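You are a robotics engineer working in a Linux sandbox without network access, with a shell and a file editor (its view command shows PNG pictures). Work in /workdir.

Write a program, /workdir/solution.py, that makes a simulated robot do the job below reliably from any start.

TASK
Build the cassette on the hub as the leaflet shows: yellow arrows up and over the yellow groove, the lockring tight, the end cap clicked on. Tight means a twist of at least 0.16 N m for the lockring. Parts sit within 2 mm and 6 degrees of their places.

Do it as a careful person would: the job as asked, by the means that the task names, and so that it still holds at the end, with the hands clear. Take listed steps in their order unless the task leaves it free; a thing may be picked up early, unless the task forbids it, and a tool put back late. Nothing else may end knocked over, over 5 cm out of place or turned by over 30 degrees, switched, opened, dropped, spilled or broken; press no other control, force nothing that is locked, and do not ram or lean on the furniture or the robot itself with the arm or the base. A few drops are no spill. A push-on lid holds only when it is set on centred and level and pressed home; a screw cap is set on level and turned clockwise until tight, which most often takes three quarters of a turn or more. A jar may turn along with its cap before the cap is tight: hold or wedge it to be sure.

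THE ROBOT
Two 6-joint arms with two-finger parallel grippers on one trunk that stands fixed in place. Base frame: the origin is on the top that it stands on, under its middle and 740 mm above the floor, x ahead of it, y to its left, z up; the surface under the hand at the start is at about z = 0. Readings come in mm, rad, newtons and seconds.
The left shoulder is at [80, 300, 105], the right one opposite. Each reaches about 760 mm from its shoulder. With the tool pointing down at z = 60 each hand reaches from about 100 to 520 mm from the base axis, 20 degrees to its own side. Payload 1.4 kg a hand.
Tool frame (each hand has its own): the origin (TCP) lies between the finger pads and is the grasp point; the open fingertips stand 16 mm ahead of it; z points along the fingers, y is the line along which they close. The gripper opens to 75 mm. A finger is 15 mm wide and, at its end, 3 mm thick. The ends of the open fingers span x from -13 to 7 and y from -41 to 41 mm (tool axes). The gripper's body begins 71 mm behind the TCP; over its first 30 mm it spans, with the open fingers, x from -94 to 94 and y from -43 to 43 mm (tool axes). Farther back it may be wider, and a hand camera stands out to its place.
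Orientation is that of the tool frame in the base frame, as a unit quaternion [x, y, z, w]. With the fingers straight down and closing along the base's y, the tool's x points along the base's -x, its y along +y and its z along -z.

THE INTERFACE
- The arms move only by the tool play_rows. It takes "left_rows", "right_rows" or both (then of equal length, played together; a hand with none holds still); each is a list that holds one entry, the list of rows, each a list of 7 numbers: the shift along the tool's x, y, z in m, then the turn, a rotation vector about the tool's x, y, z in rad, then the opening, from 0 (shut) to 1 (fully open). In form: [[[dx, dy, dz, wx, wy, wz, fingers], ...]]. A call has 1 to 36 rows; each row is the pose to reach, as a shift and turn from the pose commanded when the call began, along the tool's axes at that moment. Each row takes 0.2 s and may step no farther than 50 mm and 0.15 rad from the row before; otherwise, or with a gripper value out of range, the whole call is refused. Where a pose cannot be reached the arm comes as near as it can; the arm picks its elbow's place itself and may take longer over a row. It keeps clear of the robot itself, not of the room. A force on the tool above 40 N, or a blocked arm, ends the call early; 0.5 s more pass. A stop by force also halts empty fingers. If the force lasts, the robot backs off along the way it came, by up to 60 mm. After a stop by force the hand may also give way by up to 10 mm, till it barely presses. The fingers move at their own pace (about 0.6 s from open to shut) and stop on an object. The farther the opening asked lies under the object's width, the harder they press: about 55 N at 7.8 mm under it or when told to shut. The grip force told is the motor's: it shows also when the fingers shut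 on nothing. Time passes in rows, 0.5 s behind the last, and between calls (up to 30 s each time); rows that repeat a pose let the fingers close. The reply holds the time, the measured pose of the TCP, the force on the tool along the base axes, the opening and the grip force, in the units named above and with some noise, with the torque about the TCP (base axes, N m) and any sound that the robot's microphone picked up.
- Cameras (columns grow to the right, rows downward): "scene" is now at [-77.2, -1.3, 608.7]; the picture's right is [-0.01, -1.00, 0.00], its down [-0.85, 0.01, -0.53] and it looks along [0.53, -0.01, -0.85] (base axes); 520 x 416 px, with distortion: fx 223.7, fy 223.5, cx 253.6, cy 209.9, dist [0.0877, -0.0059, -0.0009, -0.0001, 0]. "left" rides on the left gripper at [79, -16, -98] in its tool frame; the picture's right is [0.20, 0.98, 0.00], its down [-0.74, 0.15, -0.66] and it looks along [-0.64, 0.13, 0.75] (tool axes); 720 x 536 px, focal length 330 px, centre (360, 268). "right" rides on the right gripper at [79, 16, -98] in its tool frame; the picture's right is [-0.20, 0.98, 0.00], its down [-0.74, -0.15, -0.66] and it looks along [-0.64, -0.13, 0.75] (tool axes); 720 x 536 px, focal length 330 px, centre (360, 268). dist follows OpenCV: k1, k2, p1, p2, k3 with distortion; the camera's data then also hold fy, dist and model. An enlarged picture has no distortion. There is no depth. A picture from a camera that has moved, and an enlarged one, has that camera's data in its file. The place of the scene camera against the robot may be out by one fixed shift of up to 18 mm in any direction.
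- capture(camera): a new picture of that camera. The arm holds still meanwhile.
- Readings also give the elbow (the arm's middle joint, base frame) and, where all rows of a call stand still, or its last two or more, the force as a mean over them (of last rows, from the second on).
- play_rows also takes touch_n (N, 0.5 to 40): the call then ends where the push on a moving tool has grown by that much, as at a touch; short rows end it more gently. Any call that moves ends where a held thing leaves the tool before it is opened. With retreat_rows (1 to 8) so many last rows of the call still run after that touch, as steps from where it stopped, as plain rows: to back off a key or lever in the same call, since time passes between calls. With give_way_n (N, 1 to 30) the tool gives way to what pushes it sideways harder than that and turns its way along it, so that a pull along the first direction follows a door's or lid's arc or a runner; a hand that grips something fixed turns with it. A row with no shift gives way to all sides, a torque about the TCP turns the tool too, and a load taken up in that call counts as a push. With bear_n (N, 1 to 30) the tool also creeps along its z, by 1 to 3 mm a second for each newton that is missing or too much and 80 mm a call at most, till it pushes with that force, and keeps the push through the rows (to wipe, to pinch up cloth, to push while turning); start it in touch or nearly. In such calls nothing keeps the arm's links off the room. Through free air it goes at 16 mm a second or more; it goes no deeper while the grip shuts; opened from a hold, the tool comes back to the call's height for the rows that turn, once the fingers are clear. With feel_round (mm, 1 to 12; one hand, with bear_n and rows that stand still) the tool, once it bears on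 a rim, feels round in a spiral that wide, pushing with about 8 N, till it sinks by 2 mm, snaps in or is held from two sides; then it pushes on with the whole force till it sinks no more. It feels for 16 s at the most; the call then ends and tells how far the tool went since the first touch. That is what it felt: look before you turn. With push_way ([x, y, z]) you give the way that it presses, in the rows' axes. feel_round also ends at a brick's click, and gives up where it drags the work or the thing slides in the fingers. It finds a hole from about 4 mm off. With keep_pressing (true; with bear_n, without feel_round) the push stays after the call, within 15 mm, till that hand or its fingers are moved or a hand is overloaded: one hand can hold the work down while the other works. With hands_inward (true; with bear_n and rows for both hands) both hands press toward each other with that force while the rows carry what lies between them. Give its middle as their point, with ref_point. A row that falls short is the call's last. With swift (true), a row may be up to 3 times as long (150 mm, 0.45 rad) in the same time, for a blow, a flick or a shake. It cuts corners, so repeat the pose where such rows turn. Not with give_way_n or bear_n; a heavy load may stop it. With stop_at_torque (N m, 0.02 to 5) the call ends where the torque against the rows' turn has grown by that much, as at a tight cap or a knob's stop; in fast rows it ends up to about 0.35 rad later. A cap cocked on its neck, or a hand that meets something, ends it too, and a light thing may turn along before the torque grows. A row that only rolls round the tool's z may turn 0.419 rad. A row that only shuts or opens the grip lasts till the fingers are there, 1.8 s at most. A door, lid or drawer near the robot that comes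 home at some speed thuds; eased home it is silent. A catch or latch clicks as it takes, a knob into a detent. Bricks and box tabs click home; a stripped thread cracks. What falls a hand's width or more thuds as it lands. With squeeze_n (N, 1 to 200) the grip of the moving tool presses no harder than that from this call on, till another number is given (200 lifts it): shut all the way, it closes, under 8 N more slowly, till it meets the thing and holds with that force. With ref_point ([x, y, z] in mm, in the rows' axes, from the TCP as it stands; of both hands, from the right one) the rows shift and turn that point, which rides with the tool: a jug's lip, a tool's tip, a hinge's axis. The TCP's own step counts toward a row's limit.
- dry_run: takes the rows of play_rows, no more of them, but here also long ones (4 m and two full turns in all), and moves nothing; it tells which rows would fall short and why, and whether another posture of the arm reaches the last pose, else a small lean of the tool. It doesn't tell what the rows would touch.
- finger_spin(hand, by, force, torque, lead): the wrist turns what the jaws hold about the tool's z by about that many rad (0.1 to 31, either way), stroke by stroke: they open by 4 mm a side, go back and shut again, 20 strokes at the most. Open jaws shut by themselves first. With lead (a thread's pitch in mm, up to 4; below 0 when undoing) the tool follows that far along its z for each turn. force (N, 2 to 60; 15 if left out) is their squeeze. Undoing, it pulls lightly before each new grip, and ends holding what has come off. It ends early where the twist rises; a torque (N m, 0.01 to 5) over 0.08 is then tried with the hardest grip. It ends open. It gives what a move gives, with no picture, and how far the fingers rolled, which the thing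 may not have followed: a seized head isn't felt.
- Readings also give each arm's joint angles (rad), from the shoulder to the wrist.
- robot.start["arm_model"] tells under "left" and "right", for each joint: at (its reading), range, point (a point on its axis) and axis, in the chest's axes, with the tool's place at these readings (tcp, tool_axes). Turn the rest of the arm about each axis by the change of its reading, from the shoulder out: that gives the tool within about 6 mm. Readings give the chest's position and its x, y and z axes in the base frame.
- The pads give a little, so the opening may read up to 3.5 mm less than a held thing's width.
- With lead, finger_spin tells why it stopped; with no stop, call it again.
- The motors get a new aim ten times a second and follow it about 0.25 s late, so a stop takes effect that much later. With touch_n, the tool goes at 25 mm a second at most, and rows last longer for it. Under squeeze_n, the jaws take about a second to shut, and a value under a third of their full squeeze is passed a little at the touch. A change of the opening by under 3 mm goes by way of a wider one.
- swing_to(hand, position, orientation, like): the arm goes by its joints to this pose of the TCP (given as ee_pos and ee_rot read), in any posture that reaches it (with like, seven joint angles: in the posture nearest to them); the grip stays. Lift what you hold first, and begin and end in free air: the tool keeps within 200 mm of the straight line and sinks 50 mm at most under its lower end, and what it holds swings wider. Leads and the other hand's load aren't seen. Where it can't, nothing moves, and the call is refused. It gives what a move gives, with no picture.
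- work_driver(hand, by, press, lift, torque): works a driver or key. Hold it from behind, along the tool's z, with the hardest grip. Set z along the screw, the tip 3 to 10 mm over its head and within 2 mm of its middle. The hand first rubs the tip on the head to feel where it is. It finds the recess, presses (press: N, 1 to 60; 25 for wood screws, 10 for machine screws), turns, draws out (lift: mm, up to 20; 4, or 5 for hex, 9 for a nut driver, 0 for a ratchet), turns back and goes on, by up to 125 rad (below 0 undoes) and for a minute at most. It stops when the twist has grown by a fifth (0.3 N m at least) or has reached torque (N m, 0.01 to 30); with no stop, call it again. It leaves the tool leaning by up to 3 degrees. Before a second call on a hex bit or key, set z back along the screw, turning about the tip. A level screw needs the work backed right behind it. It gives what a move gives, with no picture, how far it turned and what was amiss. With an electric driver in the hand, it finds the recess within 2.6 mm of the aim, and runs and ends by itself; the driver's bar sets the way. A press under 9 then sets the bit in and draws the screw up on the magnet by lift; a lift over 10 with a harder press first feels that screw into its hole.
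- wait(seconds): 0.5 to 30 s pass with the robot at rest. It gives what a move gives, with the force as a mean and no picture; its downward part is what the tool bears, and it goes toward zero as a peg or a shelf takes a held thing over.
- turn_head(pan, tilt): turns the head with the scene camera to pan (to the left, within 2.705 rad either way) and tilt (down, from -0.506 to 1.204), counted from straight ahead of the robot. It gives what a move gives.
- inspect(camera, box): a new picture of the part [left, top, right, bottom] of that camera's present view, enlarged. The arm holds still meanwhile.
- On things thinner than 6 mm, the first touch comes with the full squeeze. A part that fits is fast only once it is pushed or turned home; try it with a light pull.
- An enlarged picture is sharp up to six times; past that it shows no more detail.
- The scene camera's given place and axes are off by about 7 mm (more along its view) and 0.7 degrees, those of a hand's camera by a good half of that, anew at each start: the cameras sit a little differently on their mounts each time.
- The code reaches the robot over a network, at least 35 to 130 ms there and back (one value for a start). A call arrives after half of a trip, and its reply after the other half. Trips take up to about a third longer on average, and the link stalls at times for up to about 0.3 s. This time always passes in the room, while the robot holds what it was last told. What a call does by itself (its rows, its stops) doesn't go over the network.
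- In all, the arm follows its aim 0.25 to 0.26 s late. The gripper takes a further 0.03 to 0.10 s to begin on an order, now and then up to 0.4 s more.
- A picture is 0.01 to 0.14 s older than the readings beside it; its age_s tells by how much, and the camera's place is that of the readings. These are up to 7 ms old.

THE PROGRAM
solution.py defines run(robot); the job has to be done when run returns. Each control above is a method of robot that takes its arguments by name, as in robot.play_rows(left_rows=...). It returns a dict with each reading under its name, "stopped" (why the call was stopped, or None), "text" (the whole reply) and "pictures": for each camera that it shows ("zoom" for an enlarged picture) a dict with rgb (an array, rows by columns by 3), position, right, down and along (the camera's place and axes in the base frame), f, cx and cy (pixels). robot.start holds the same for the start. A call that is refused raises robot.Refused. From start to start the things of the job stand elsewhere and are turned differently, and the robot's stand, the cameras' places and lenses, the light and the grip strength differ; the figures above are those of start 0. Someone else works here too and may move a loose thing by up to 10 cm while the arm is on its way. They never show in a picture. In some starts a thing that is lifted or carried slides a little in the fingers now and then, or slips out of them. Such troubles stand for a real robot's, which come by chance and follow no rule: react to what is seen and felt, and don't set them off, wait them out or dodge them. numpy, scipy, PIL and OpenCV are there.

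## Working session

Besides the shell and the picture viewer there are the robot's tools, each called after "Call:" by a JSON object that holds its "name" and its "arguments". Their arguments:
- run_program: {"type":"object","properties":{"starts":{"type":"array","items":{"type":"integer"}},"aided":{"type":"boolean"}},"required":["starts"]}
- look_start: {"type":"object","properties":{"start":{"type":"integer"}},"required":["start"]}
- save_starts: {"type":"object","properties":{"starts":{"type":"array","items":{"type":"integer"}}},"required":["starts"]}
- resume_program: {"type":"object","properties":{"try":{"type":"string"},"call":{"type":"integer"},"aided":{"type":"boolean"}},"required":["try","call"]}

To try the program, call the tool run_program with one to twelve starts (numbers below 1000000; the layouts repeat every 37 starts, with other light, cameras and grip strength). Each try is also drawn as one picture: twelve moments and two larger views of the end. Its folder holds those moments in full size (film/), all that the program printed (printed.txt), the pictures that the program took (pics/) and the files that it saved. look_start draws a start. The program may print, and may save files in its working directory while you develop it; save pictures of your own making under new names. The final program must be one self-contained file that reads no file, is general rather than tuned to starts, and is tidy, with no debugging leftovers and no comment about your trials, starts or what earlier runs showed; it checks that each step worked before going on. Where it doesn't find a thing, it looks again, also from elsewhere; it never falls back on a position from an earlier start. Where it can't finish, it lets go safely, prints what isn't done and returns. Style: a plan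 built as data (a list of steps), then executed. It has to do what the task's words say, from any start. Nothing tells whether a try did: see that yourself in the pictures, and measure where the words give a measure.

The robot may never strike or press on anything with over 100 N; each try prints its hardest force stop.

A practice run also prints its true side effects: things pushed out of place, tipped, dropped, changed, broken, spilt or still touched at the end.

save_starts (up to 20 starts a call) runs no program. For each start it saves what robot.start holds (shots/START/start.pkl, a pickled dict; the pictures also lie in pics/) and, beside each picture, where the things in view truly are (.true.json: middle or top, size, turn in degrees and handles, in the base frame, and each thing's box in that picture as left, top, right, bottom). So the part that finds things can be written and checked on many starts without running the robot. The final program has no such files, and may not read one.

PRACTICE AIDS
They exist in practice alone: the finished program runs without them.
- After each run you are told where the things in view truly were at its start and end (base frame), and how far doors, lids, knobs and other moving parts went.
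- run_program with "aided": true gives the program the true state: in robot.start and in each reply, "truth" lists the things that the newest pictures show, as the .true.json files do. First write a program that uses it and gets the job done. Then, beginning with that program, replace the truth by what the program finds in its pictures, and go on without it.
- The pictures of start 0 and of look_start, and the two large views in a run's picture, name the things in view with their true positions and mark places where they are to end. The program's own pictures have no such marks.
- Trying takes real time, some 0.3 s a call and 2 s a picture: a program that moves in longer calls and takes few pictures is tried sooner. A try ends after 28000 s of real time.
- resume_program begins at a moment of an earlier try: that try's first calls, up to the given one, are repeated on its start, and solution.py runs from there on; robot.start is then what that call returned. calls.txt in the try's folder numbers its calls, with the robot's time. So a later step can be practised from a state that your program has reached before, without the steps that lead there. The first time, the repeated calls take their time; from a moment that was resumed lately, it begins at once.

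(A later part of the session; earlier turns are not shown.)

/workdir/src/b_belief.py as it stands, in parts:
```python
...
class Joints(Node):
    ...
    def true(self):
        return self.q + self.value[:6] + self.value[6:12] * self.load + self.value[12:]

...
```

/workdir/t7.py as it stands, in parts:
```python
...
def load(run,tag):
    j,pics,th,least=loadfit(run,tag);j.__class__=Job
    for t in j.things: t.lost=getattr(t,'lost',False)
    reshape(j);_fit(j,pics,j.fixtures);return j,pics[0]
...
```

```bash
cd /workdir && sed -n 140,300p runs/031_start46/dev.txt | grep -v REJECTED | cut -c1-200 | head -70; ls runs/031_start46/fit | head -40 | tr '\n' ' '; cat mont.py; cat t10.py; cat devlog.py
```

```text
74    play r 2 lag [-1.54  2.87  2.24  3.46  1.17 -1.39] F [-1.3  5.3 10.2] w 31.7 g 0.1  
75    play r 5 lag [-0.9  -0.35  1.94  7.51  0.86 -1.91] F [ 7.5 10.2  0.3] w 31.7 g 0.0  
75 TROUBLE clear_away the end cap is not where it was ['stand_up', 'take', 'grasp']
75 WITHDRAW after the end cap is not where it was ['perform', 'clear_away', 'stand_up', 'take', 'grasp']
75 >> withdraw t 126.5
76    play r 2 lag [-0.92 -0.31  1.82  7.71  0.79 -1.88] F [6.1 8.6 0.9] w 35.2 g 0.0  
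77    play r 3 lag [-0.54 -2.06  1.48 10.17  0.91 -1.48] F [11.3 11.1 -5. ] w 35.2 g 0.0  
77 >> find end cap t 129.0
77 >> examine end cap  t 129.0
78    play r 15 lag [-0.13  0.2   0.    0.2  -0.17  0.37] F [-2.2 -0.6  0. ] w 7.7 g 0.1  
79 fit ['rightx1.0'] OK hub q0.57 d1.2/0.3 freehub q0.75 d1.4/0.3 tray q0.65 d1.3/0.3 t0.3
79 >> identify right end cap  t 133.2
80 fit ['rightx4.0'] OK end cap q0.42 d2.8/10.5 t0.2
80 fit ['rightx4.0'] OK end cap q0.43 d2.5/9.4 t0.2
80 fit ['rightx4.0'] OK end cap q0.50 d2.3/1.4 t0.2
80 fit ['rightx4.0'] OK end cap q0.42 d3.3/21.0 t0.2
80 fit ['rightx4.0'] OK end cap q0.37 d1.8/10.4 t0.1
80 fit ['rightx4.0'] OK end cap q0.40 d2.0/10.2 t0.1
80 fit ['rightx4.0'] OK end cap q0.44 d3.2/1.4 t0.2
80 IDENT end cap seed [409.41 -19.29   0.68] (array([416.06, -21.14,  12.22]), array([-0.94,  0.34, -0.02]), 'yaw', -21, 'unread', False)
80 >> stand_up end cap t 133.2
80 >> take right end cap  t 133.2
81    play r 10 lag [ 0.25 -0.01  0.46 -0.13  0.42 -0.29] F [4.3 2.  1.1] w 31.7 g 0.1  
82 fit ['rightx1.0'] OK hub q0.45 d1.4/0.3 freehub q0.65 d0.8/0.3 rack q0.67 d2.1/0.3 t0.3
83 TROUBLE clear_away the end cap is not where it was ['stand_up', 'take', 'grasp', 'spot']
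83 WITHDRAW after the end cap is not where it was ['perform', 'clear_away', 'stand_up', 'take', 'grasp', 'spot']
83 >> withdraw t 143.0
83 >> find end cap t 143.0
83 >> examine end cap  t 143.0
84    play r 9 lag [ 0.01 -0.45 -0.07 -0.   -0.04  0.27] F [7.  4.  1.4] w 9.2 g 0.0  
85 fit ['rightx1.0'] OK hub q0.61 d1.5/0.2 freehub q0.78 d1.3/0.2 tray q0.78 d1.6/0.2 t0.3
85 >> identify right end cap  t 147.4
86 fit ['rightx3.8'] OK end cap q0.57 d8.8/4.3 t0.3
86 fit ['rightx3.8'] OK end cap q0.55 d9.0/20.7 t0.2
86 fit ['rightx3.8'] OK end cap q0.67 d1.9/10.4 t0.2
86 fit ['rightx3.8'] OK end cap q0.68 d1.4/9.9 t0.2
86 fit ['rightx3.8'] OK end cap q0.47 d3.0/20.4 t0.1
86 fit ['rightx3.8'] OK end cap q0.49 d2.7/4.2 t0.1
86 fit ['rightx3.8'] OK end cap q0.43 d4.6/20.5 t0.1
86 fit ['rightx3.8'] OK end cap q0.68 d1.6/10.4 t0.1
86 fit ['rightx3.8'] OK end cap q0.67 d2.0/9.7 t0.1
86 fit ['rightx3.8'] OK end cap q0.60 d4.7/29.7 t0.1
86 fit ['rightx3.8'] OK end cap q0.43 d2.3/20.2 t0.1
86 fit ['rightx3.8'] OK end cap q0.47 d1.8/1.7 t0.1
86 fit ['rightx3.8'] OK end cap q0.60 d0.4/1.2 t0.1
86 IDENT end cap seed [409.7  -19.17   0.82] (array([412.71, -11.82,   9.24]), array([-0.34, -0.94,  0.02]), 'yaw', -100, 'unread', False)
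86 >> stand_up end cap t 147.4
86 TROUBLE clear_away the end cap is out of reach ['stand_up']
86 WITHDRAW after the end cap is out of reach ['perform', 'clear_away', 'stand_up']
86 >> withdraw t 147.4
86 >> find end cap t 147.4
86 >> examine end cap  t 147.4
87    play r 7 lag [ 0.18 -0.52  0.08  0.24  0.34  0.13] F [ 0.   0.2 -0.1] w 9.2 g 0.1  
88 fit ['rightx1.0'] OK hub q0.56 d1.5/0.2 freehub q0.70 d1.3/0.2 tray q0.70 d1.1/0.2 t0.3
88 >> identify right end cap  t 154.8
89 fit ['rightx4.0'] OK end cap q0.46 d1.8/10.6 t0.2
89 fit ['rightx4.0'] OK end cap q0.45 d1.1/9.8 t0.2
89 fit ['rightx4.0'] OK end cap q0.40 d1.7/0.7 t0.2
89 fit ['rightx4.0'] OK end cap q0.42 d3.5/19.4 t0.1
89 fit ['rightx4.0'] OK end cap q0.40 d1.3/10.6 t0.1
89 fit ['rightx4.0'] OK end cap q0.40 d1.6/9.5 t0.1
89 fit ['rightx4.0'] OK end cap q0.49 d3.6/21.2 t0.1
89 fit ['rightx4.0'] OK end cap q0.36 d1.8/0.9 t0.1
89 IDENT end cap seed [409.4  -19.61   0.89] (array([401.4 , -15.82,  12.73]), array([ 0.94, -0.34, -0.11]), 'yaw', 150, 'unread', False)
89 >> stand_up end cap t 154.8
89 TROUBLE clear_away the end cap is out of reach ['stand_up']
89 WITHDRAW after the end cap is out of reach ['perform', 'clear_away', 'stand_up']
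89 >> withdraw t 154.8
89 >> find end cap t 154.8
89 >> examine end cap  t 154.8
0003.jpg 0003.pkl 0005.jpg 0005.pkl 0009.jpg 0009.pkl 0011.jpg 0011.pkl 0017.jpg 0017.pkl 0018.jpg 0018.pkl 0019.jpg 0019.pkl 0021.jpg 0021.pkl 0023.jpg 0023.pkl 0025.jpg 0025.pkl 0026.jpg 0026.pkl 0028.jpg 0028.pkl 0029.jpg 0029.pkl 0032.jpg 0032.pkl 0034.jpg 0034.pkl 0036.jpg 0036.pkl 0037.jpg 0037.pkl 0039.jpg 0039.pkl 0040.jpg 0040.pkl 0046.jpg 0046.pkl import sys,numpy as np
from PIL import Image
# usage: mont.py out cols scale files...
out=sys.argv[1];cols=int(sys.argv[2]);sc=float(sys.argv[3]);fs=sys.argv[4:]
ims=[Image.open(f).convert('RGB') for f in fs]
ims=[i.resize((int(i.width*sc),int(i.height*sc)),Image.LANCZOS) for i in ims]
w=max(i.width for i in ims);h=max(i.height for i in ims)
rows=(len(ims)+cols-1)//cols
M=Image.new('RGB',(w*cols,h*rows))
for k,i in enumerate(ims): M.paste(i,((k%cols)*w,(k//cols)*h))
M.save(out)
# identify() offline on all cap and lockring views of some runs
exec(open('t6.py').read().split("if __name__")[0])
Finding.identify=_identify
for run,tag in cases(sys.argv[2:]):
    j,pics,th,least=loadfit(run,tag);j.__class__=Job;part=th[0];p=pics[0]
    if not part.name.startswith(sys.argv[1]): continue
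    for t in j.things: t.lost=getattr(t,'lost',False)
    if part.name=='end cap' and int(run[:3])<30:
        s=0.69;d=dict(p.data);d['rgb']=cv2.resize(p.rgb,None,fx=s,fy=s,interpolation=cv2.INTER_AREA);d['f']*=s;d['cx']*=s;d['cy']*=s;n=p.n;p=Picture(d,p.camera);p.n=n
    reshape(j);j.picture=lambda *a:p;part.lost=True;qs=[]
    arm=next(a for a in j.arms if a.camera is p.camera)
    def rec(pic,pt,r=j.recognise): ok=r(pic,pt);qs.append(j.quality[pt]*(1 if ok else -1));return ok
    j.recognise=rec
    def mg(pic,pt,m=j.mind_ends):
        z=pt.pose()[:3,2];c=abs(unit(apply(inv(pt.pose()),pic.camera.pose()[:3,3]))[2]);m(pic,pt);print('cos %.2f'%c,'FLIP' if z@pt.pose()[:3,2]<0 else '',end=' ')
    j.mind_ends=mg
    j.identify(arm,part,shift(*part.pose()[:3,3]))
    print(run,tag,'up%.2f dn%.2f tilt%.2f side%.2f'%(qs[0],qs[1],max(qs[2:6]),max(qs[6:24])),'lost' if part.lost else (part.pose()[:3,3].round(1),part.pose()[:3,2]),flush=True)
import pickle,os,time,sys
from PIL import Image
np.set_printoptions(precision=2,suppress=True,linewidth=190)
class Spy:
    def __init__(s,r,n=0): s.r=r;s.start=r.start;s.n=n;s.Refused=r.Refused;s.log=[];s.pics=[]
    def __getattr__(s,k):
        def f(**a):
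            s.n+=1;t=time.time();rep=getattr(s.r,k)(**a)
            s.log.append((s.n,k,a,{x:v for x,v in rep.items() if x!='pictures'},time.time()-t))
            for p in rep.get('pictures',{}).values(): s.lastpic=(s.n,p)
            if rep.get('stopped'): note('STOPPED',k,rep['stopped'])
            if k!='inspect':
                for l in rep['text'].split('\n'):
                    if (':' not in l[:24] and 'allow a turn' not in l) or 'sound' in l or 'heard' in l: note('  text:',l[:300])
            return rep
        return f
SPY=None;LOGF=None;QUIET=True
def note(*a):
    global LOGF
    if LOGF is None: LOGF=open('dev.txt','w')
    print(SPY.n if SPY else '',*a,file=LOGF,flush=True)
class Pk(pickle.Pickler):
    def persistent_id(s,o):
        if isinstance(o,Spy): return 'ROBOT'
        if isinstance(o,type) and globals().get(o.__name__) is o and o.__module__==Spy.__module__: return o.__name__
        if isinstance(o,Picture): return 'PIC'
class Un(pickle.Unpickler):
    def persistent_load(s,k): return SPY if k=='ROBOT' else None if k=='PIC' else globals()[k]
def dump(o,f):
    with open(f,'wb') as h: Pk(h).dump(o)
def undump(f): return Un(open(f,'rb')).load()
def overlay(pic,things,hidden):
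    im=pic.rgb.copy()
    for t in things:
        s=Sight(pic,t,hidden)
        for u,v in pic.pixels(apply(s.view(),s.points)): cv2.circle(im,(int((u-.5)*16),int((v-.5)*16)),18,(0,255,0),-1,cv2.LINE_AA,4)
    return im
_fit=Cell.fit;_picture=Cell.picture
def picture(self,*a,**k):
    p=_picture(self,*a,**k);p.n=SPY.n;p.data={x:v for x,v in SPY.lastpic[1].items() if x!='rgb'};os.makedirs('raw',exist_ok=True);cv2.imwrite(f'raw/{p.n:04d}.png',p.rgb[...,::-1],[cv2.IMWRITE_PNG_COMPRESSION,1]);return p
def fit(self,pictures,things,least=None):
    t=time.time();os.makedirs('fit',exist_ok=True);tag=f'fit/{pictures[-1].n:04d}'
    while os.path.exists(tag+'.pkl'): tag+='b'
    dump((self,[(p.n,p.data,p.camera) for p in pictures],things,least),tag+'.pkl')
    cam=pictures[0].camera;before=[inv(cam.pose())@x.pose() for x in things]
    ok=_fit(self,pictures,things,least)
    note('fit',[p.camera.name+'x%.1f'%(p.focal/p.camera.focal) for p in pictures],'OK' if ok else 'REJECTED',' '.join('%s q%.2f d%.1f/%.1f'%(x.name[:9],self.quality[x],norm(offset(b,inv(cam.pose())@x.pose())[:3]),np.degrees(norm(offset(b,inv(cam.pose())@x.pose())[3:]))) for x,b in zip(things,before) if self.quality[x]),'t%.1f'%(time.time()-t))
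    Image.fromarray(np.hstack([cv2.resize(overlay(p,things,self.hidden),(720,536)) for p in pictures])).save(tag+'.jpg',quality=88)
    return ok
Cell.fit=fit;Cell.picture=picture
def spy(robot,n=0):
    global SPY
    SPY=Spy(robot,n);return SPY
def finish(): pickle.dump(SPY.log,open('calls.pkl','wb'))
def status(j):
    for a in j.arms: note(a.name,'off',np.degrees(a.tool.value[:6]),'sag',np.degrees(a.tool.value[6:12]),'rest',np.degrees(a.tool.value[12:]),'sd',np.degrees(np.sqrt(np.diag(j.belief.cover)[a.tool.rows][:6])))
    for t in j.fixtures+[j.leaflet]: note(t.name,t.pose()[:3,3],np.degrees(offset(np.eye(4),t.pose())[3:]))
def resumed(robot):
    f=open('/workdir/resume.txt').read().split()[0];spy(robot,int(f.split('ck')[-1].split('.')[0]));j=undump('/workdir/runs/'+f)
    if 'Job' in globals(): j.__class__=Job
    if 'reshape' in globals(): reshape(j)
    return j
def loadpic(run,n,d,cam):
    d=dict(d);d['rgb']=np.array(Image.open(f'/workdir/runs/{run}/raw/{n:04d}.png').convert('RGB'));p=Picture(d,cam);p.n=n;p.data=d;return p
def loadfit(run,tag):
    j,ps,th,least=undump(f'/workdir/runs/{run}/fit/{tag}.pkl');return j,[loadpic(run,*p) for p in ps],th,least
def deg(o): return np.r_[o[:3],np.degrees(o[3:])]
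def reshape(j):
    j.tried=[]
    for t in j.things: t.shape.screen=getattr(t.shape,'screen',None)
    j.leaflet.shape=leaflet_shape();j.things[0].shape=post_shape()
    old=[t for t in j.things if t.name.startswith('next work')]
    for t in old: t.shape=Shape()
    old[0].shape=neighbours_shape();old[0].parent=j.stand
    if 'lockring' not in j.parts:
        for key, shape in (("lockring", lockring_shape()), ("end cap", cap_shape())):
            j.parts[key] = j.add(key, shape, j.table, np.eye(4), spread(0, 0));j.parts[key].lost = True
    if not hasattr(j,'sounds'):
        j.sounds=[];j.add('feet of the posts',post_feet_shape(),j.tray,np.eye(4),spread(0,0))
        for t in j.things: t.unread=False;t.lost=getattr(t,'lost',False)
        for a in j.arms: a.hold=None
    j.hub.shape=freehub_shape();j.tray.shape=tray_shape();j.stand.shape=stand_shape();j.rack.shape=rack_shape()
    for k,t in j.parts.items():
        if k[0]=='s': t.shape=spacer_shape()
        elif k=='lockring': t.shape=lockring_shape()
        elif k=='end cap': t.shape=cap_shape()
        elif k[0] in '12': t.shape=sprocket_shape(int(k),SPACER if int(k)<13 else 0)
_play=Arm.play;LAG=[]
def play(self,aims,opening=None,**o):
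    a0,q0=self.aim,self.tool.q;r=_play(self,aims,opening,**o);LAG.append((SPY.n,self.side,a0,q0,np.array(aims),self.tool.q,self.force,self.torque,o))
    note('   play',self.name[0],len(aims),'lag',np.degrees(np.array(aims)[-1]-self.tool.q),'F',self.force,'w',self.width,'g',self.grip,o or '',np.r_[self.cell.error(self.held)] if self.held and hasattr(self.cell,'error') and norm(self.cell.error(self.held)[0])<45 else '');return r
Arm.play=play
def finish(): pickle.dump(SPY.log,open('calls.pkl','wb'));pickle.dump(LAG,open('lag.pkl','wb'))
def ck(j): dump(j,f'ck{SPY.n}.pkl');note('CHECKPOINT')
_watch=Stacking.watch
def watch(self,part,*a,**k):
    b=np.r_[self.error(part)];g=part.value;_watch(self,part,*a,**k)
    note('WATCH',part.name,b,'->',np.r_[self.error(part)],'dG',deg(offset(g,part.value)))
Stacking.watch=watch
def traced(cls,name,ckpt=False):
    f=getattr(cls,name)
    def g(self,*a,**k):
        if ckpt: ck(self)
        note('>>',name,*[getattr(x,'name',x if isinstance(x,str) else '') for x in a],'t',next((c[3]['clock'] for c in SPY.log[::-1] if 'clock' in c[3]),0) if SPY else 0);r=f(self,*a,**k)
        if isinstance(r,(bool,np.bool_)): note('<<',name,r)
        return r
    g.__name__=name;setattr(cls,name,g)
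for c,n in((Handling,'take'),(Handling,'hand_over'),(Stacking,'bring'),(Stacking,'thread'),(Stacking,'let_down'),(Stacking,'seated'),(Finding,'find'),(Finding,'examine'),(Finding,'identify'),(Handling,'stand_up'),(Handling,'set_down'),(Handling,'pass_on'),(Handling,'scoop'),(Handling,'put_aside'),(Handling,'read_in_hand'),(Handling,'read_arrow'),(Handling,'withdraw'),(Stacking,'press'),(Closing,'take_ring'),(Closing,'push_home'),(Job,'lies_on_hub')): traced(c,n)
import traceback
def clock(): return next((c[3]['clock'] for c in SPY.log[::-1] if 'clock' in c[3]),0)
def report(step,e):
    where=[f.name for f in traceback.extract_tb(e.__traceback__) if f.name!='g'][2:]
    print(SPY.n,step.__name__,e,'/'.join(where));note('TROUBLE',step.__name__,e,where)
    if not isinstance(e,(Trouble,Missing)): print(''.join(traceback.format_exception(e)[-3:]))
Job.report=staticmethod(report)
_perform=Job.perform
def perform(self,step,*a):
    self.at=(step.__name__,*a);ck(self);note('=====',*self.at,'t',clock());ok=_perform(self,step,*a)
    if step.__name__=='calibrate': status(self)
    return ok
Job.perform=perform
_stroke=Closing.stroke
def stroke(self,arm,push):
    r=_stroke(self,arm,push);note('STROKE',arm.name,push,r,'h',self.height(self.parts['lockring']),[c[3][arm.name+'_wrist_torque'][2] for c in SPY.log[-7:] if 'clock' in c[3]]);return r
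Closing.stroke=stroke
_identify=Finding.identify
def identify(self,arm,part,seed):
    _identify(self,arm,part,seed);note('IDENT',part.name,'seed',seed[:3,3],'lost' if part.lost else (part.pose()[:3,3],part.pose()[:3,2],'yaw',round(np.degrees(np.arctan2(part.pose()[1,0],part.pose()[0,0]))),'unread',part.unread))
Finding.identify=identify
_withdraw=Handling.withdraw
def withdraw(self):
    e=sys.exc_info()[1];where=[f.name for f in traceback.extract_tb(e.__traceback__) if f.name!='g'] if e else ''
    note('WITHDRAW after',e,where)
    if where and where[0]!='perform': print(SPY.n,' (',e,'/'.join(where),')')
    _withdraw(self)
Handling.withdraw=withdraw
_run=run
def run(robot):
    t=time.time()
    try: _run(spy(robot))
    finally: finish();print('real',round(time.time()-t),'clock',clock())
def go_on(j):
    names=[(s.__name__,*a) for s,*a in PLAN]
    for step in PLAN[names.index(j.at):]:
        if not j.perform(*step): print('GAVE UP',j.at);break
```

```bash
cd /workdir && R=runs/031_start46; python mont.py /tmp/m.png 3 0.72 $R/raw/0052.png $R/raw/0053.png $R/fit/0053bbb.jpg $R/raw/0055.png $R/fit/0056b.jpg $R/fit/0058.jpg $R/raw/0080.png $R/raw/0083.png $R/raw/0086.png; ls $R/fit | grep 008 | tr '\n' ' '; ls shots | head -50 | tr '\n' ' '; python - <<'E'
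import json,glob
for s in (9,):
  for f in glob.glob(f'shots/{s}/pics/*true.json'):
    d=json.load(open(f))
    for t in (d if isinstance(d,list) else d.get('things',d)):
        if 'cap' in str(t)[:60] or 'lock' in str(t)[:60]: print(f,t)
E
```

```text
0080.jpg 0080.pkl 0080b.jpg 0080b.pkl 0080bb.jpg 0080bb.pkl 0080bbb.jpg 0080bbb.pkl 0080bbbb.jpg 0080bbbb.pkl 0080bbbbb.jpg 0080bbbbb.pkl 0080bbbbbb.jpg 0080bbbbbb.pkl 0080bbbbbbb.jpg 0080bbbbbbb.pkl 0080bbbbbbbb.jpg 0080bbbbbbbb.pkl 0080bbbbbbbbb.jpg 0080bbbbbbbbb.pkl 0080bbbbbbbbbb.jpg 0080bbbbbbbbbb.pkl 0080bbbbbbbbbbb.jpg 0080bbbbbbbbbbb.pkl 0080bbbbbbbbbbbb.jpg 0080bbbbbbbbbbbb.pkl 0080bbbbbbbbbbbbb.jpg 0080bbbbbbbbbbbbb.pkl 0080bbbbbbbbbbbbbb.jpg 0080bbbbbbbbbbbbbb.pkl 0080bbbbbbbbbbbbbbb.jpg 0080bbbbbbbbbbbbbbb.pkl 0080bbbbbbbbbbbbbbbb.jpg 0080bbbbbbbbbbbbbbbb.pkl 0080bbbbbbbbbbbbbbbbb.jpg 0080bbbbbbbbbbbbbbbbb.pkl 0080bbbbbbbbbbbbbbbbbb.jpg 0080bbbbbbbbbbbbbbbbbb.pkl 0080bbbbbbbbbbbbbbbbbbb.jpg 0080bbbbbbbbbbbbbbbbbbb.pkl 0080bbbbbbbbbbbbbbbbbbbb.jpg 0080bbbbbbbbbbbbbbbbbbbb.pkl 0080bbbbbbbbbbbbbbbbbbbbb.jpg 0080bbbbbbbbbbbbbbbbbbbbb.pkl 0080bbbbbbbbbbbbbbbbbbbbbb.jpg 0080bbbbbbbbbbbbbbbbbbbbbb.pkl 0080bbbbbbbbbbbbbbbbbbbbbbb.jpg 0080bbbbbbbbbbbbbbbbbbbbbbb.pkl 0082.jpg 0082.pkl 0083.jpg 0083.pkl 0083b.jpg 0083b.pkl 0083bb.jpg 0083bb.pkl 0085.jpg 0085.pkl 0086.jpg 0086.pkl 0086b.jpg 0086b.pkl 0086bb.jpg 0086bb.pkl 0086bbb.jpg 0086bbb.pkl 0086bbbb.jpg 0086bbbb.pkl 0086bbbbb.jpg 0086bbbbb.pkl 0086bbbbbb.jpg 0086bbbbbb.pkl 0086bbbbbbb.jpg 0086bbbbbbb.pkl 0086bbbbbbbb.jpg 0086bbbbbbbb.pkl 0086bbbbbbbbb.jpg 0086bbbbbbbbb.pkl 0086bbbbbbbbbb.jpg 0086bbbbbbbbbb.pkl 0086bbbbbbbbbbb.jpg 0086bbbbbbbbbbb.pkl 0086bbbbbbbbbbbb.jpg 0086bbbbbbbbbbbb.pkl 0086bbbbbbbbbbbbb.jpg 0086bbbbbbbbbbbbb.pkl 0086bbbbbbbbbbbbbb.jpg 0086bbbbbbbbbbbbbb.pkl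 0086bbbbbbbbbbbbbbb.jpg 0086bbbbbbbbbbbbbbb.pkl 0086bbbbbbbbbbbbbbbb.jpg 0086bbbbbbbbbbbbbbbb.pkl 0086bbbbbbbbbbbbbbbbb.jpg 0086bbbbbbbbbbbbbbbbb.pkl 0086bbbbbbbbbbbbbbbbbb.jpg 0086bbbbbbbbbbbbbbbbbb.pkl 0086bbbbbbbbbbbbbbbbbbb.jpg 0086bbbbbbbbbbbbbbbbbbb.pkl 0086bbbbbbbbbbbbbbbbbbbb.jpg 0086bbbbbbbbbbbbbbbbbbbb.pkl 0086bbbbbbbbbbbbbbbbbbbbb.jpg 0086bbbbbbbbbbbbbbbbbbbbb.pkl 0086bbbbbbbbbbbbbbbbbbbbbb.jpg 0086bbbbbbbbbbbbbbbbbbbbbb.pkl 0086bbbbbbbbbbbbbbbbbbbbbbb.jpg 0086bbbbbbbbbbbbbbbbbbbbbbb.pkl 0086bbbbbbbbbbbbbbbbbbbbbbbb.jpg 0086bbbbbbbbbbbbbbbbbbbbbbbb.pkl 0088.jpg 0088.pkl 0089.jpg 0089.pkl 0089b.jpg 0089b.pkl 0089bb.jpg 0089bb.pkl 0089bbb.jpg 0089bbb.pkl 0089bbbb.jpg 0089bbbb.pkl 0089bbbbb.jpg 0089bbbbb.pkl 0089bbbbbb.jpg 0089bbbbbb.pkl 0089bbbbbbb.jpg 0089bbbbbbb.pkl 0089bbbbbbbb.jpg 0089bbbbbbbb.pkl 0089bbbbbbbbb.jpg 0089bbbbbbbbb.pkl 0089bbbbbbbbbb.jpg 0089bbbbbbbbbb.pkl 0089bbbbbbbbbbb.jpg 0089bbbbbbbbbbb.pkl 0089bbbbbbbbbbbb.jpg 0089bbbbbbbbbbbb.pkl 0089bbbbbbbbbbbbb.jpg 0089bbbbbbbbbbbbb.pkl 0089bbbbbbbbbbbbbb.jpg 0089bbbbbbbbbbbbbb.pkl 0089bbbbbbbbbbbbbbb.jpg 0089bbbbbbbbbbbbbbb.pkl 0089bbbbbbbbbbbbbbbb.jpg 0089bbbbbbbbbbbbbbbb.pkl 0089bbbbbbbbbbbbbbbbb.jpg 0089bbbbbbbbbbbbbbbbb.pkl 0089bbbbbbbbbbbbbbbbbb.jpg 0089bbbbbbbbbbbbbbbbbb.pkl 0089bbbbbbbbbbbbbbbbbbb.jpg 0089bbbbbbbbbbbbbbbbbbb.pkl 0089bbbbbbbbbbbbbbbbbbbb.jpg 0089bbbbbbbbbbbbbbbbbbbb.pkl 0089bbbbbbbbbbbbbbbbbbbbb.jpg 0089bbbbbbbbbbbbbbbbbbbbb.pkl 0089bbbbbbbbbbbbbbbbbbbbbb.jpg 0089bbbbbbbbbbbbbbbbbbbbbb.pkl 0089bbbbbbbbbbbbbbbbbbbbbbb.jpg 0089bbbbbbbbbbbbbbbbbbbbbbb.pkl 0 1 10 11 12 13 14 15 16 17 18 19 2 20 21 22 23 24 25 26 27 28 29 3 30 31 32 33 34 35 36 37 4 41 43 5 6 7 8 9 
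```

View /tmp/m.png

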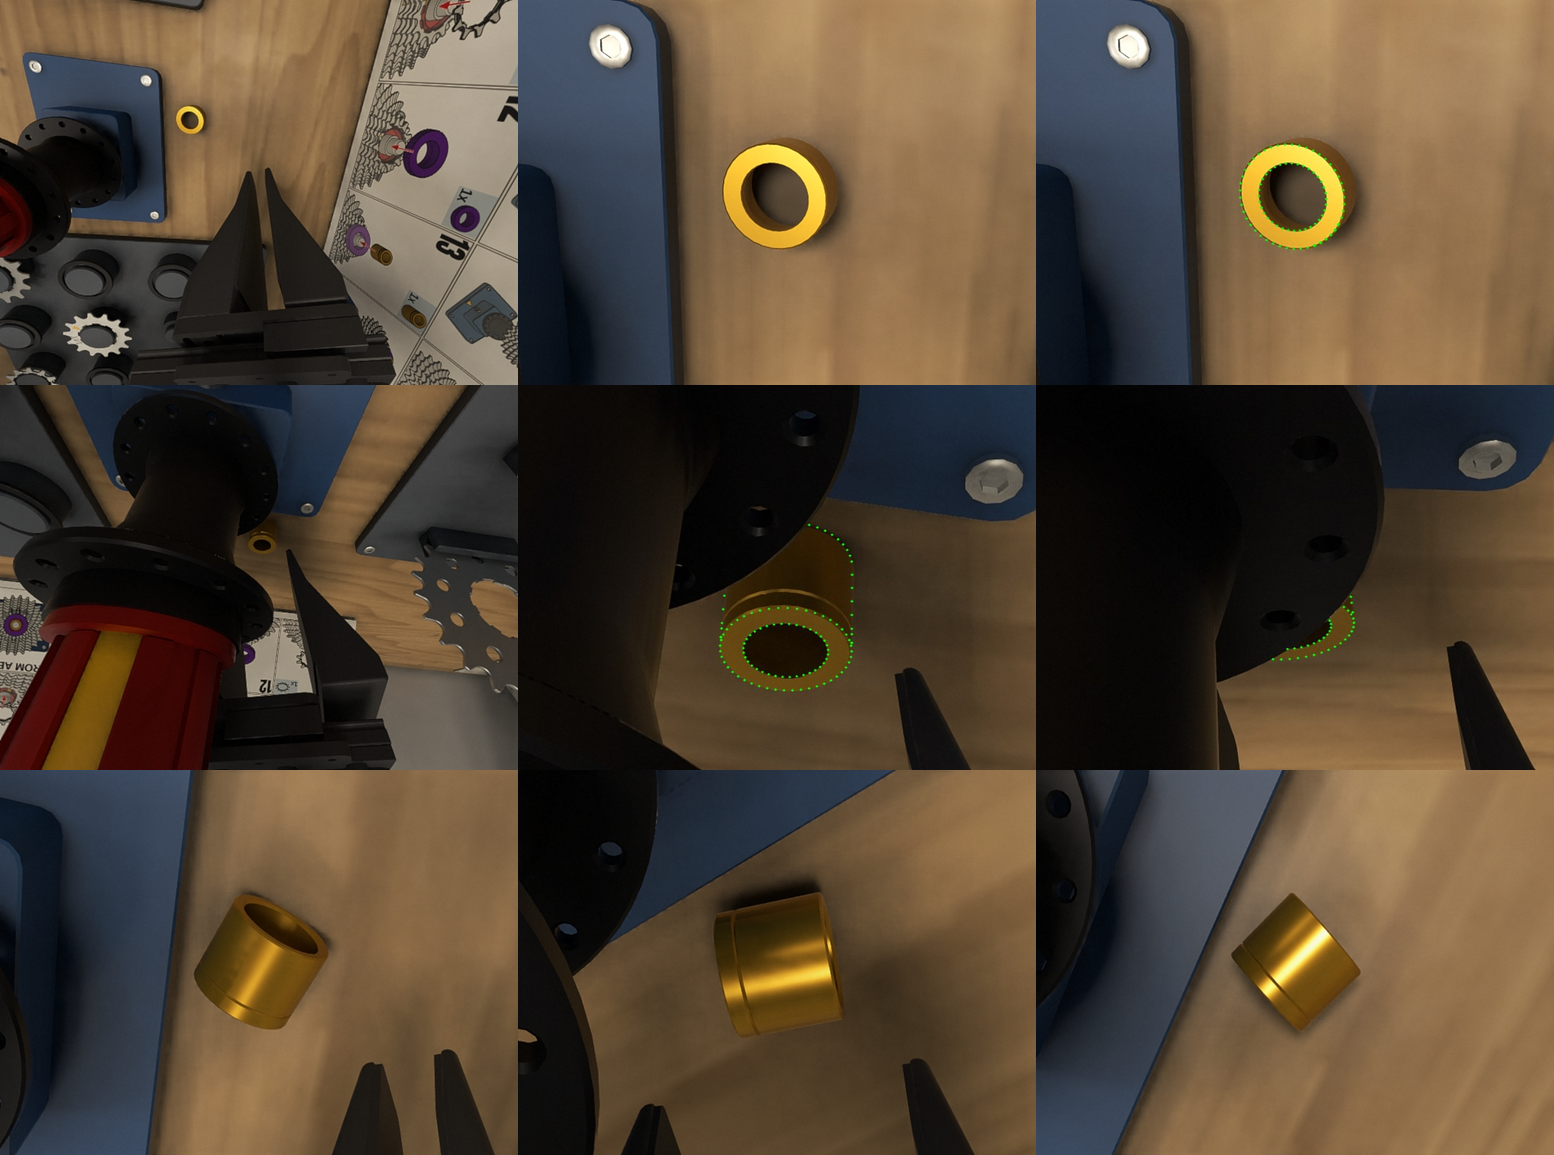

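```bash
cd /workdir && cat src/f_cell.py src/h_grips.py
```

```text
# ---------------------------------------------------------------------------------- work place

JOINT_COSTS = np.array([2, 2, 1.5, 1, 0.7, 0.4])


def block_distance(points, blocks):
    """Distance from points to the nearest of some blocks."""
    beyond = np.abs(points[:, None] - blocks[:, :3]) - blocks[:, 3:6]
    flat = np.hypot(beyond[..., 0].clip(0), beyond[..., 1].clip(0)) + beyond[..., :2].max(-1).clip(None, 0) - blocks[:, 6]
    return (np.hypot(flat.clip(0), beyond[..., 2].clip(0)) + np.maximum(flat, beyond[..., 2]).clip(None, 0)).min(1)


class Cell:
    """The robot, the things around it and what is believed about them."""

    def __init__(self, robot):
        self.robot, self.belief, self.random = robot, Belief(), np.random.default_rng(1)
        self.right, self.left = self.arms = Arm(self, "right", 1), Arm(self, "left", -1)
        data = robot.start["pictures"]["scene"]
        self.head = Node(self.belief, None, camera_pose(data), spread(0, 0))
        self.scene = Camera(self.belief, "scene", self.head, np.eye(4), spread((7, 7, 11), 0.6), data)
        self.table = Node(self.belief, None, np.eye(4), spread((0, 0, 2), (0.05, 0.05, 0)))
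        self.things, self.sounds, self.tried = [], [], []
        self.add("head post", post_shape(), self.table, np.eye(4), spread(0, 0))

    def add(self, name, shape, parent, value, sigma):
        self.things.append(Thing(self.belief, name, shape, parent, value, sigma))
        return self.things[-1]

    def other(self, arm):
        return self.left if arm is self.right else self.right

    # ---- seeing

    def hidden(self, points, eye, thing):
        hidden = np.zeros(len(points), bool)
        if not isinstance(thing.shape, FingerShape) and len(points):
            for arm in self.arms:
                hidden |= arm.hides(points, eye)
            for cover in self.things:
                local = inv(cover.pose())
                if cover is not thing and cover.shape.rings and not cover.lost:
                    hidden |= behind_rings(apply(local, points), apply(local, eye), cover.shape.rings)
                if cover is not thing and cover.shape.screen is not None:
                    hidden |= behind_planes(apply(local, points), apply(local, eye), cover.shape.screen)
        return hidden

    def picture(self, camera, point=None, radius=None):
        """A picture of the whole view, or of a ball around a point."""
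        box = [0, 0, *map(int, camera.size)] if point is None else camera.box(point, radius)
        data = self.robot.inspect(camera=camera.name, box=box)["pictures"]["zoom"]
        if camera is self.scene:
            self.head.value = camera_pose(data)
        return Picture(data, camera)

    def fit(self, pictures, things, least=None):
        """Corrects the belief by pictures, unless one of the things in least matches worse than
        its value there. Returns whether it did."""
        kept = self.belief.keep()
        self.quality = refine(self.belief, pictures, things, self.hidden, self.random)
        if any(self.quality[thing] < value for thing, value in (least or {}).items()):
            self.belief.restore(kept)
            return False
        return True

    def covered(self, picture, height=0.0, screens=()):
        """A mask of the places in a picture where an arm or one of some screens hides a level."""
        (columns, rows), eye = picture.size // 6, picture.camera.pose()[:3, 3]
        points = picture.ground(grid(np.arange(columns), np.arange(rows)) * 6 + 3, height)
        mask = np.any([arm.hides(points, eye) for arm in self.arms] + [
            behind_planes(apply(inv(thing.pose()), points), apply(inv(thing.pose()), eye), thing.shape.screen) for thing in screens], 0)
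        return cv2.resize(cv2.dilate(np.uint8(mask.reshape(columns, rows).T), np.ones((3, 3))), tuple(map(int, picture.size))) > 0

    def scan(self, picture, shape, poses, covered=False):
        """How well the colours of a shape show in a picture, for each of many poses (0 to 1)."""
        scores = []
        for colour, spots, wanted in shape.spots:
            pixels = picture.project(apply(poses, spots))
            shown = picture.sample(np.where(covered, 0.5, cv2.blur(picture.colour(colour), (5, 5))), pixels)
            scores.append(((shown if wanted else 1 - shown) * picture.inside(pixels)).mean(-1))
        return np.prod(scores, 0)

    def viewpoint(self, arm, point, distance, way, play=20.0, avoid=(), radius=20.0):
        """A posture from which the hand's camera sees a point and a radius around it past the shut
        fingers, from about a distance and a direction. The other arm may be in the postures in avoid."""
        count, random, way, other = 16000, self.random, unit(np.asarray(way, float)), self.other(arm)
        ways = unit(way + random.normal(size=(count, 3)) * random.uniform(0.05, 0.9, (count, 1)))
        ranges = distance * (0.85 + 1.3 * random.random(count) ** 2)
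        eyes = np.tile(np.eye(4), (count, 1, 1))
        across = unit(np.cross(ways, random.normal(size=(count, 3))))
        eyes[:, :3] = np.stack([across, np.cross(across, ways), -ways, point + ways * ranges[:, None]], -1)
        aside, below = random.uniform(-25, 25, count), random.uniform(17, 28, count)
        q, room = arm.solve(eyes @ rx(-below) @ ry(aside) @ inv(arm.camera.value))
        cost = (np.degrees(np.arccos(np.clip(ways @ way, -1, 1))) / play + 3 * np.abs(np.log(ranges / distance))
                + 0.25 * norm(q - arm.tool.true()) + np.abs(aside) / 60 + 2 * (0.3 - room).clip(0))
        others, able = list(avoid) or [other.tool.true()], np.flatnonzero((room > 0.08) & (ways[:, 2] > 0.25))
        hidden = np.mean([other.hides(eyes[able, :3, 3], spot, posture) for posture in others
                          for spot in point + level(circle(radius, 6)[0], 0)], 0)
        cost = cost[able] + 8 * hidden
        best, order = (np.inf, None), np.argsort(cost)
        for some in np.array_split(order, 1 + len(order) // 100):
            if not len(some) or cost[some[0]] > best[0]:
                break
            gaps = self.clearance(arm, q[able[some]], SLIT, others=others)
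            total = np.where(gaps > 14, cost[some] + 0.25 * (28 - gaps).clip(0), np.inf)
            if total.min() < best[0]:
                best = total.min(), q[able[some[total.argmin()]]]
        if best[1] is None:
            raise Trouble(f"the {arm.name} camera finds no free view")
        return best[1]

    # ---- keeping clear

    def apart(self, arm, postures, width=None, loaded=True, others=None):
        """The least distance from the other arm, which may be in any of the postures in others. It is
        also taken as the robot takes it: by the readings, with more room around the links."""
        other, gaps = self.other(arm), np.full(len(postures), 75.0)
        for read in (False, True):
            centres, radii, _ = arm.balls(postures - read * arm.misreading(), width, loaded and not read)
            for q in [other.tool.true()] if others is None else others:
                theirs, sizes, _ = other.balls(q - read * other.misreading(), loaded=not read)
                wary = np.minimum.outer(radii, sizes) >= CAMERA_BALL
                wary &= np.maximum.outer(radii, sizes) > 31
                gaps = np.minimum(gaps, (distances(centres, theirs) - (radii[:, None] + sizes + 12 * read * wary)).min((1, 2)))
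            if gaps.min() == 75:
                break
        return gaps

    def clearance(self, arm, postures, width=None, ignore=(), others=None):
        """The least distance of an arm from the table, the things, its own base and the other arm.
        With an empty list of others, that one is taken to make way as far as it can."""
        centres, radii, link = arm.balls(postures, width, arm.held not in ignore)
        moving = link > 0
        base = norm(centres[:, link > 3, None] - centres[:, None, link < 2]) - radii[link > 3, None] - radii[link < 2]
        centres, radii = centres[:, moving], radii[moving]
        gaps = centres[..., 2] - self.table.pose()[2, 3] + (0 if self.table not in ignore else 1e3)
        other = self.other(arm)
        for thing in self.things:
            if thing.shape.bulk and thing not in ignore and not thing.lost and thing is not arm.held and thing is not other.held:
                blocks, local = np.array(thing.shape.bulk), apply(inv(thing.pose()), centres)
                reach = (np.abs(blocks[:, :3]) + blocks[:, 3:6] + blocks[:, 6:] * [1, 1, 0]).max(0)
                near = (np.abs(local) < reach + 45 + radii[:, None]).all(-1)
                gaps[near] = np.minimum(gaps[near], block_distance(local[near], blocks))
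        if others is None or len(others):
            apart = self.apart(arm, postures, width, arm.held not in ignore, others)
        else:
            apart = (norm(centres - (70, -300 * other.side, 125)) - radii - 62).min(1)
        return np.min([(gaps - radii).min(1), base.min((1, 2)) + 11, apart], 0).clip(None, 45)

    def route(self, arm, goal, width, ignore=()):
        """Postures that lead to a goal with room to spare. Random trees grow from both ends until
        they meet; the room asked for shrinks the longer that takes."""
        ends = np.array([arm.tool.true(), goal])
        end_gaps, end_poses = self.clearance(arm, ends, width, ignore), forward(arm.side, ends)
        if end_gaps[1] < -8:
            raise Trouble(f"there is no room where the {arm.name} arm is to go")

        def reach(start, end):
            """How far the straight way is free, and whether all of it is."""
            q = np.linspace(start, end, 3 + int(norm((end - start) * JOINT_COSTS) * 14))
            away = norm(forward(arm.side, q)[:, None, :3, 3] - end_poses[:, :3, 3])
            free = self.clearance(arm, q, width, ignore) >= np.minimum((end_gaps - 2 + 0.006 * margin * away).min(1), margin)
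            return (end, True) if free.all() else (q[max(0, free.argmin() - 2)], False)

        def grow(tree, target):
            way = tree[norm((np.array([way[-1] for way in tree]) - target) * JOINT_COSTS).argmin()]
            q, arrived = reach(way[-1], target)
            tree.append(way + [q])
            return arrived

        exits, room = arm.solve(np.array([shift(0, 0, up) @ T @ shift(0, 0, -back) for up, back in ((50, 0), (0, 50), (60, 40), (110, 0))
                                          for T in end_poses]))
        hints = np.vstack([ends[::-1], np.where(room[:, None] > 0.05, exits, np.tile(ends, (4, 1))),
                           [np.r_[q[0], folded, q[4:]] for folded in ((-0.3, 1.4, 0.9), (-0.9, 2.0, 0.8)) for q in ends]])
        trees = [[ends[0]]], [[ends[1]]]
        for k, margin in enumerate(np.geomspace(1, 0.002, 1500) * 22 + 8):
            target = hints[k] if k < len(hints) else (
                self.random.dirichlet([1.6 / len(hints)] * len(hints)) @ hints + self.random.normal(size=6) * min(0.1 + k / 500, 0.5))
            target = target if k < len(hints) else np.clip(target, np.maximum(LOW + 0.12, [-9, -9, 0.6, -9, -9, -9]), HIGH - 0.12)
            grow(trees[k % 2], target)
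            if grow(trees[1 - k % 2], trees[k % 2][-1][-1]):
                way = np.array(trees[0][-1] + trees[1][-1][-2::-1])
                stops, way = [ends[0]], np.linspace(way[:-1], way[1:], 4, axis=1)[:, 1:].reshape(-1, 6)
                while len(way):
                    far = next((n for n in range(len(way) - 1, 0, -1) if reach(stops[-1], way[n])[1]), 0)
                    stops, way = stops + [way[far]], way[far + 1:]
                return stops[1:]
        raise Trouble(f"the {arm.name} arm finds no free way")


# --------------------------------------------------------------------------------------- grips

PAD, SMALL = 11.5, 31
FINGER_CORNERS = np.array([(4, 16), (5.1, 3), (-7, 16), (-27, -10)])


class Grips:
    """Ways to hold a part: poses of the tool in the part's frame, with their costs. A pinch holds
    the two faces, the other grips hold edges. The fingers reach over the part by entry, give or take
    the play. Grips of the same style differ only by a turn about the part's axis."""

    def __init__(self, kind, poses, costs, styles, entry, width, play=np.inf):
        self.kind, self.poses, self.costs, self.styles = kind, poses, costs, styles
        self.entry, self.width, self.play, self.pinch = entry, width, play, kind == "pinch"
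        self.opening = min(FULL_OPENING, width + (20 if self.pinch else 13))
        self.squeeze = {"pinch": 200, "rim": 25, "edge": 25, "twist": 45}[kind]

    def __getitem__(self, k):
        return Grips(self.kind, self.poses[k], self.costs[k], self.styles[k], self.entry, self.width, self.play)

    def like(self, poses):
        """Grips of the same kind at other poses."""
        return Grips(self.kind, poses, np.zeros(len(poses)), np.zeros(len(poses)), self.entry, self.width, self.play)

    def backed_off(self, mm):
        """The tool on its way to the grip, with the finger tips some mm short of the part."""
        return self.poses @ shift(0, 0, -self.entry - mm)

    def sides(self):
        """The directions in which the hand stands from the part's axis, in degrees."""
        body = self.poses @ [0, 0, -60, 1]
        return np.degrees(np.arctan2(body[..., 1], body[..., 0]))


def pinch_grips(shape):
    """Grips on the faces, pointing at the bore or a little aside of it."""
    turn, aside, roll = grid(np.arange(-180, 180, 5), [-30, -15, 0, 15, 30], [-90, 90]).T
    reach = np.clip(shape.radius - 14, 21.5, 25) if shape.radius > SMALL else 13
    tips = shifts(reach + 5 * np.abs(np.sin(np.radians(aside))), 0, shape.height - SHEET / 2)
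    poses = rz(turn) @ tips @ rz(aside) @ ry(-90) @ rz(roll) @ shift(1.5, 0, -16)
    return Grips("pinch", poses, np.abs(aside) * 3 / (shape.teeth or 11) ** 2, aside + roll * 10, shape.radius - reach, SHEET)


def rim_grips(shape, depths, leans, kind="rim"):
    """Grips across the part from above, with the fingers reaching below its top by one of the
    depths; the first depth is the best. On a sprocket the pads meet two teeth."""
    turns, odd = np.arange(0, 360, 10.0), shape.teeth % 2
    if shape.teeth:
        count = shape.teeth * (1 + odd)
        turns = 360 / count * (np.arange(count) + odd / 2) + 90
    turn, lean, depth = grid(turns, leans, depths).T
    drop = (polar(1, lean) @ (FINGER_CORNERS - (-0.8, PAD))[:, ::-1].T).max(1)
    pads = shifts(2.2 * odd * np.sign(np.sin(np.radians((turn + 90) * shape.teeth))), 0, shape.height - depth + drop)
    poses = rz(turn) @ pads @ ry(-lean) @ DOWN @ shift(0.8, 0, -PAD)
    costs = np.sqrt(np.abs(lean - 27) + 4) / 12 - 1 / 6 + 0.3 * (depth != depths[0])
    return Grips(kind, poses, costs, lean + depth / 100, max(depths) + 1, 2 * shape.radius, max(depths) ** 2 / 25)


def edge_grips(shape):
    """Grips for a sprocket or a spacer that lies flat: one finger tip in the bore, the other one
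    outside, between two teeth. The poses end a little above the part."""
    count, outer = shape.teeth or 24, shape.radius - 1.5 * bool(shape.teeth)
    tooth, side, lean = grid(np.arange(count) + 0.5, (-1, 1), (-40, -20, 0, 20, 40)).T
    tips = rz(360 / count * tooth - 90 * side) @ shifts(0, side * (outer + 16.6) / 2, shape.height + 2 + np.abs(lean) / 40)
    poses = tips @ ry(-lean) @ DOWN @ shifts(1.5 - 3.7 * np.sign(lean), 0, -16)
    return Grips("edge", poses, np.abs(lean) / 80, lean + side, 0, outer - 16.6)


def placing_grips(shape):
    """The grips with which a part can be set on the hub."""
    if shape.colour:
        return rim_grips(shape, (8,) if shape.entry else (6, 4.5), (-30, -15, 0, 10, 20, 27, 34, 42, 50, 62, 75, 90))
    if shape.radius > SMALL:
        return pinch_grips(shape)
    return rim_grips(shape, (5 if shape.height > 3 else 6,), (20, 27, 34, 42, 50))


def underside_grips(shape):
    """Grips for a part that lies upside down or on its side."""
    grips = rim_grips(shape, (8 if shape.entry else 10.5,), (-30, -15, 0, 15, 27, 42, 60, 75, 90))
    grips.poses = shift(0, 0, shape.height) @ rx(180) @ grips.poses
    return grips
```

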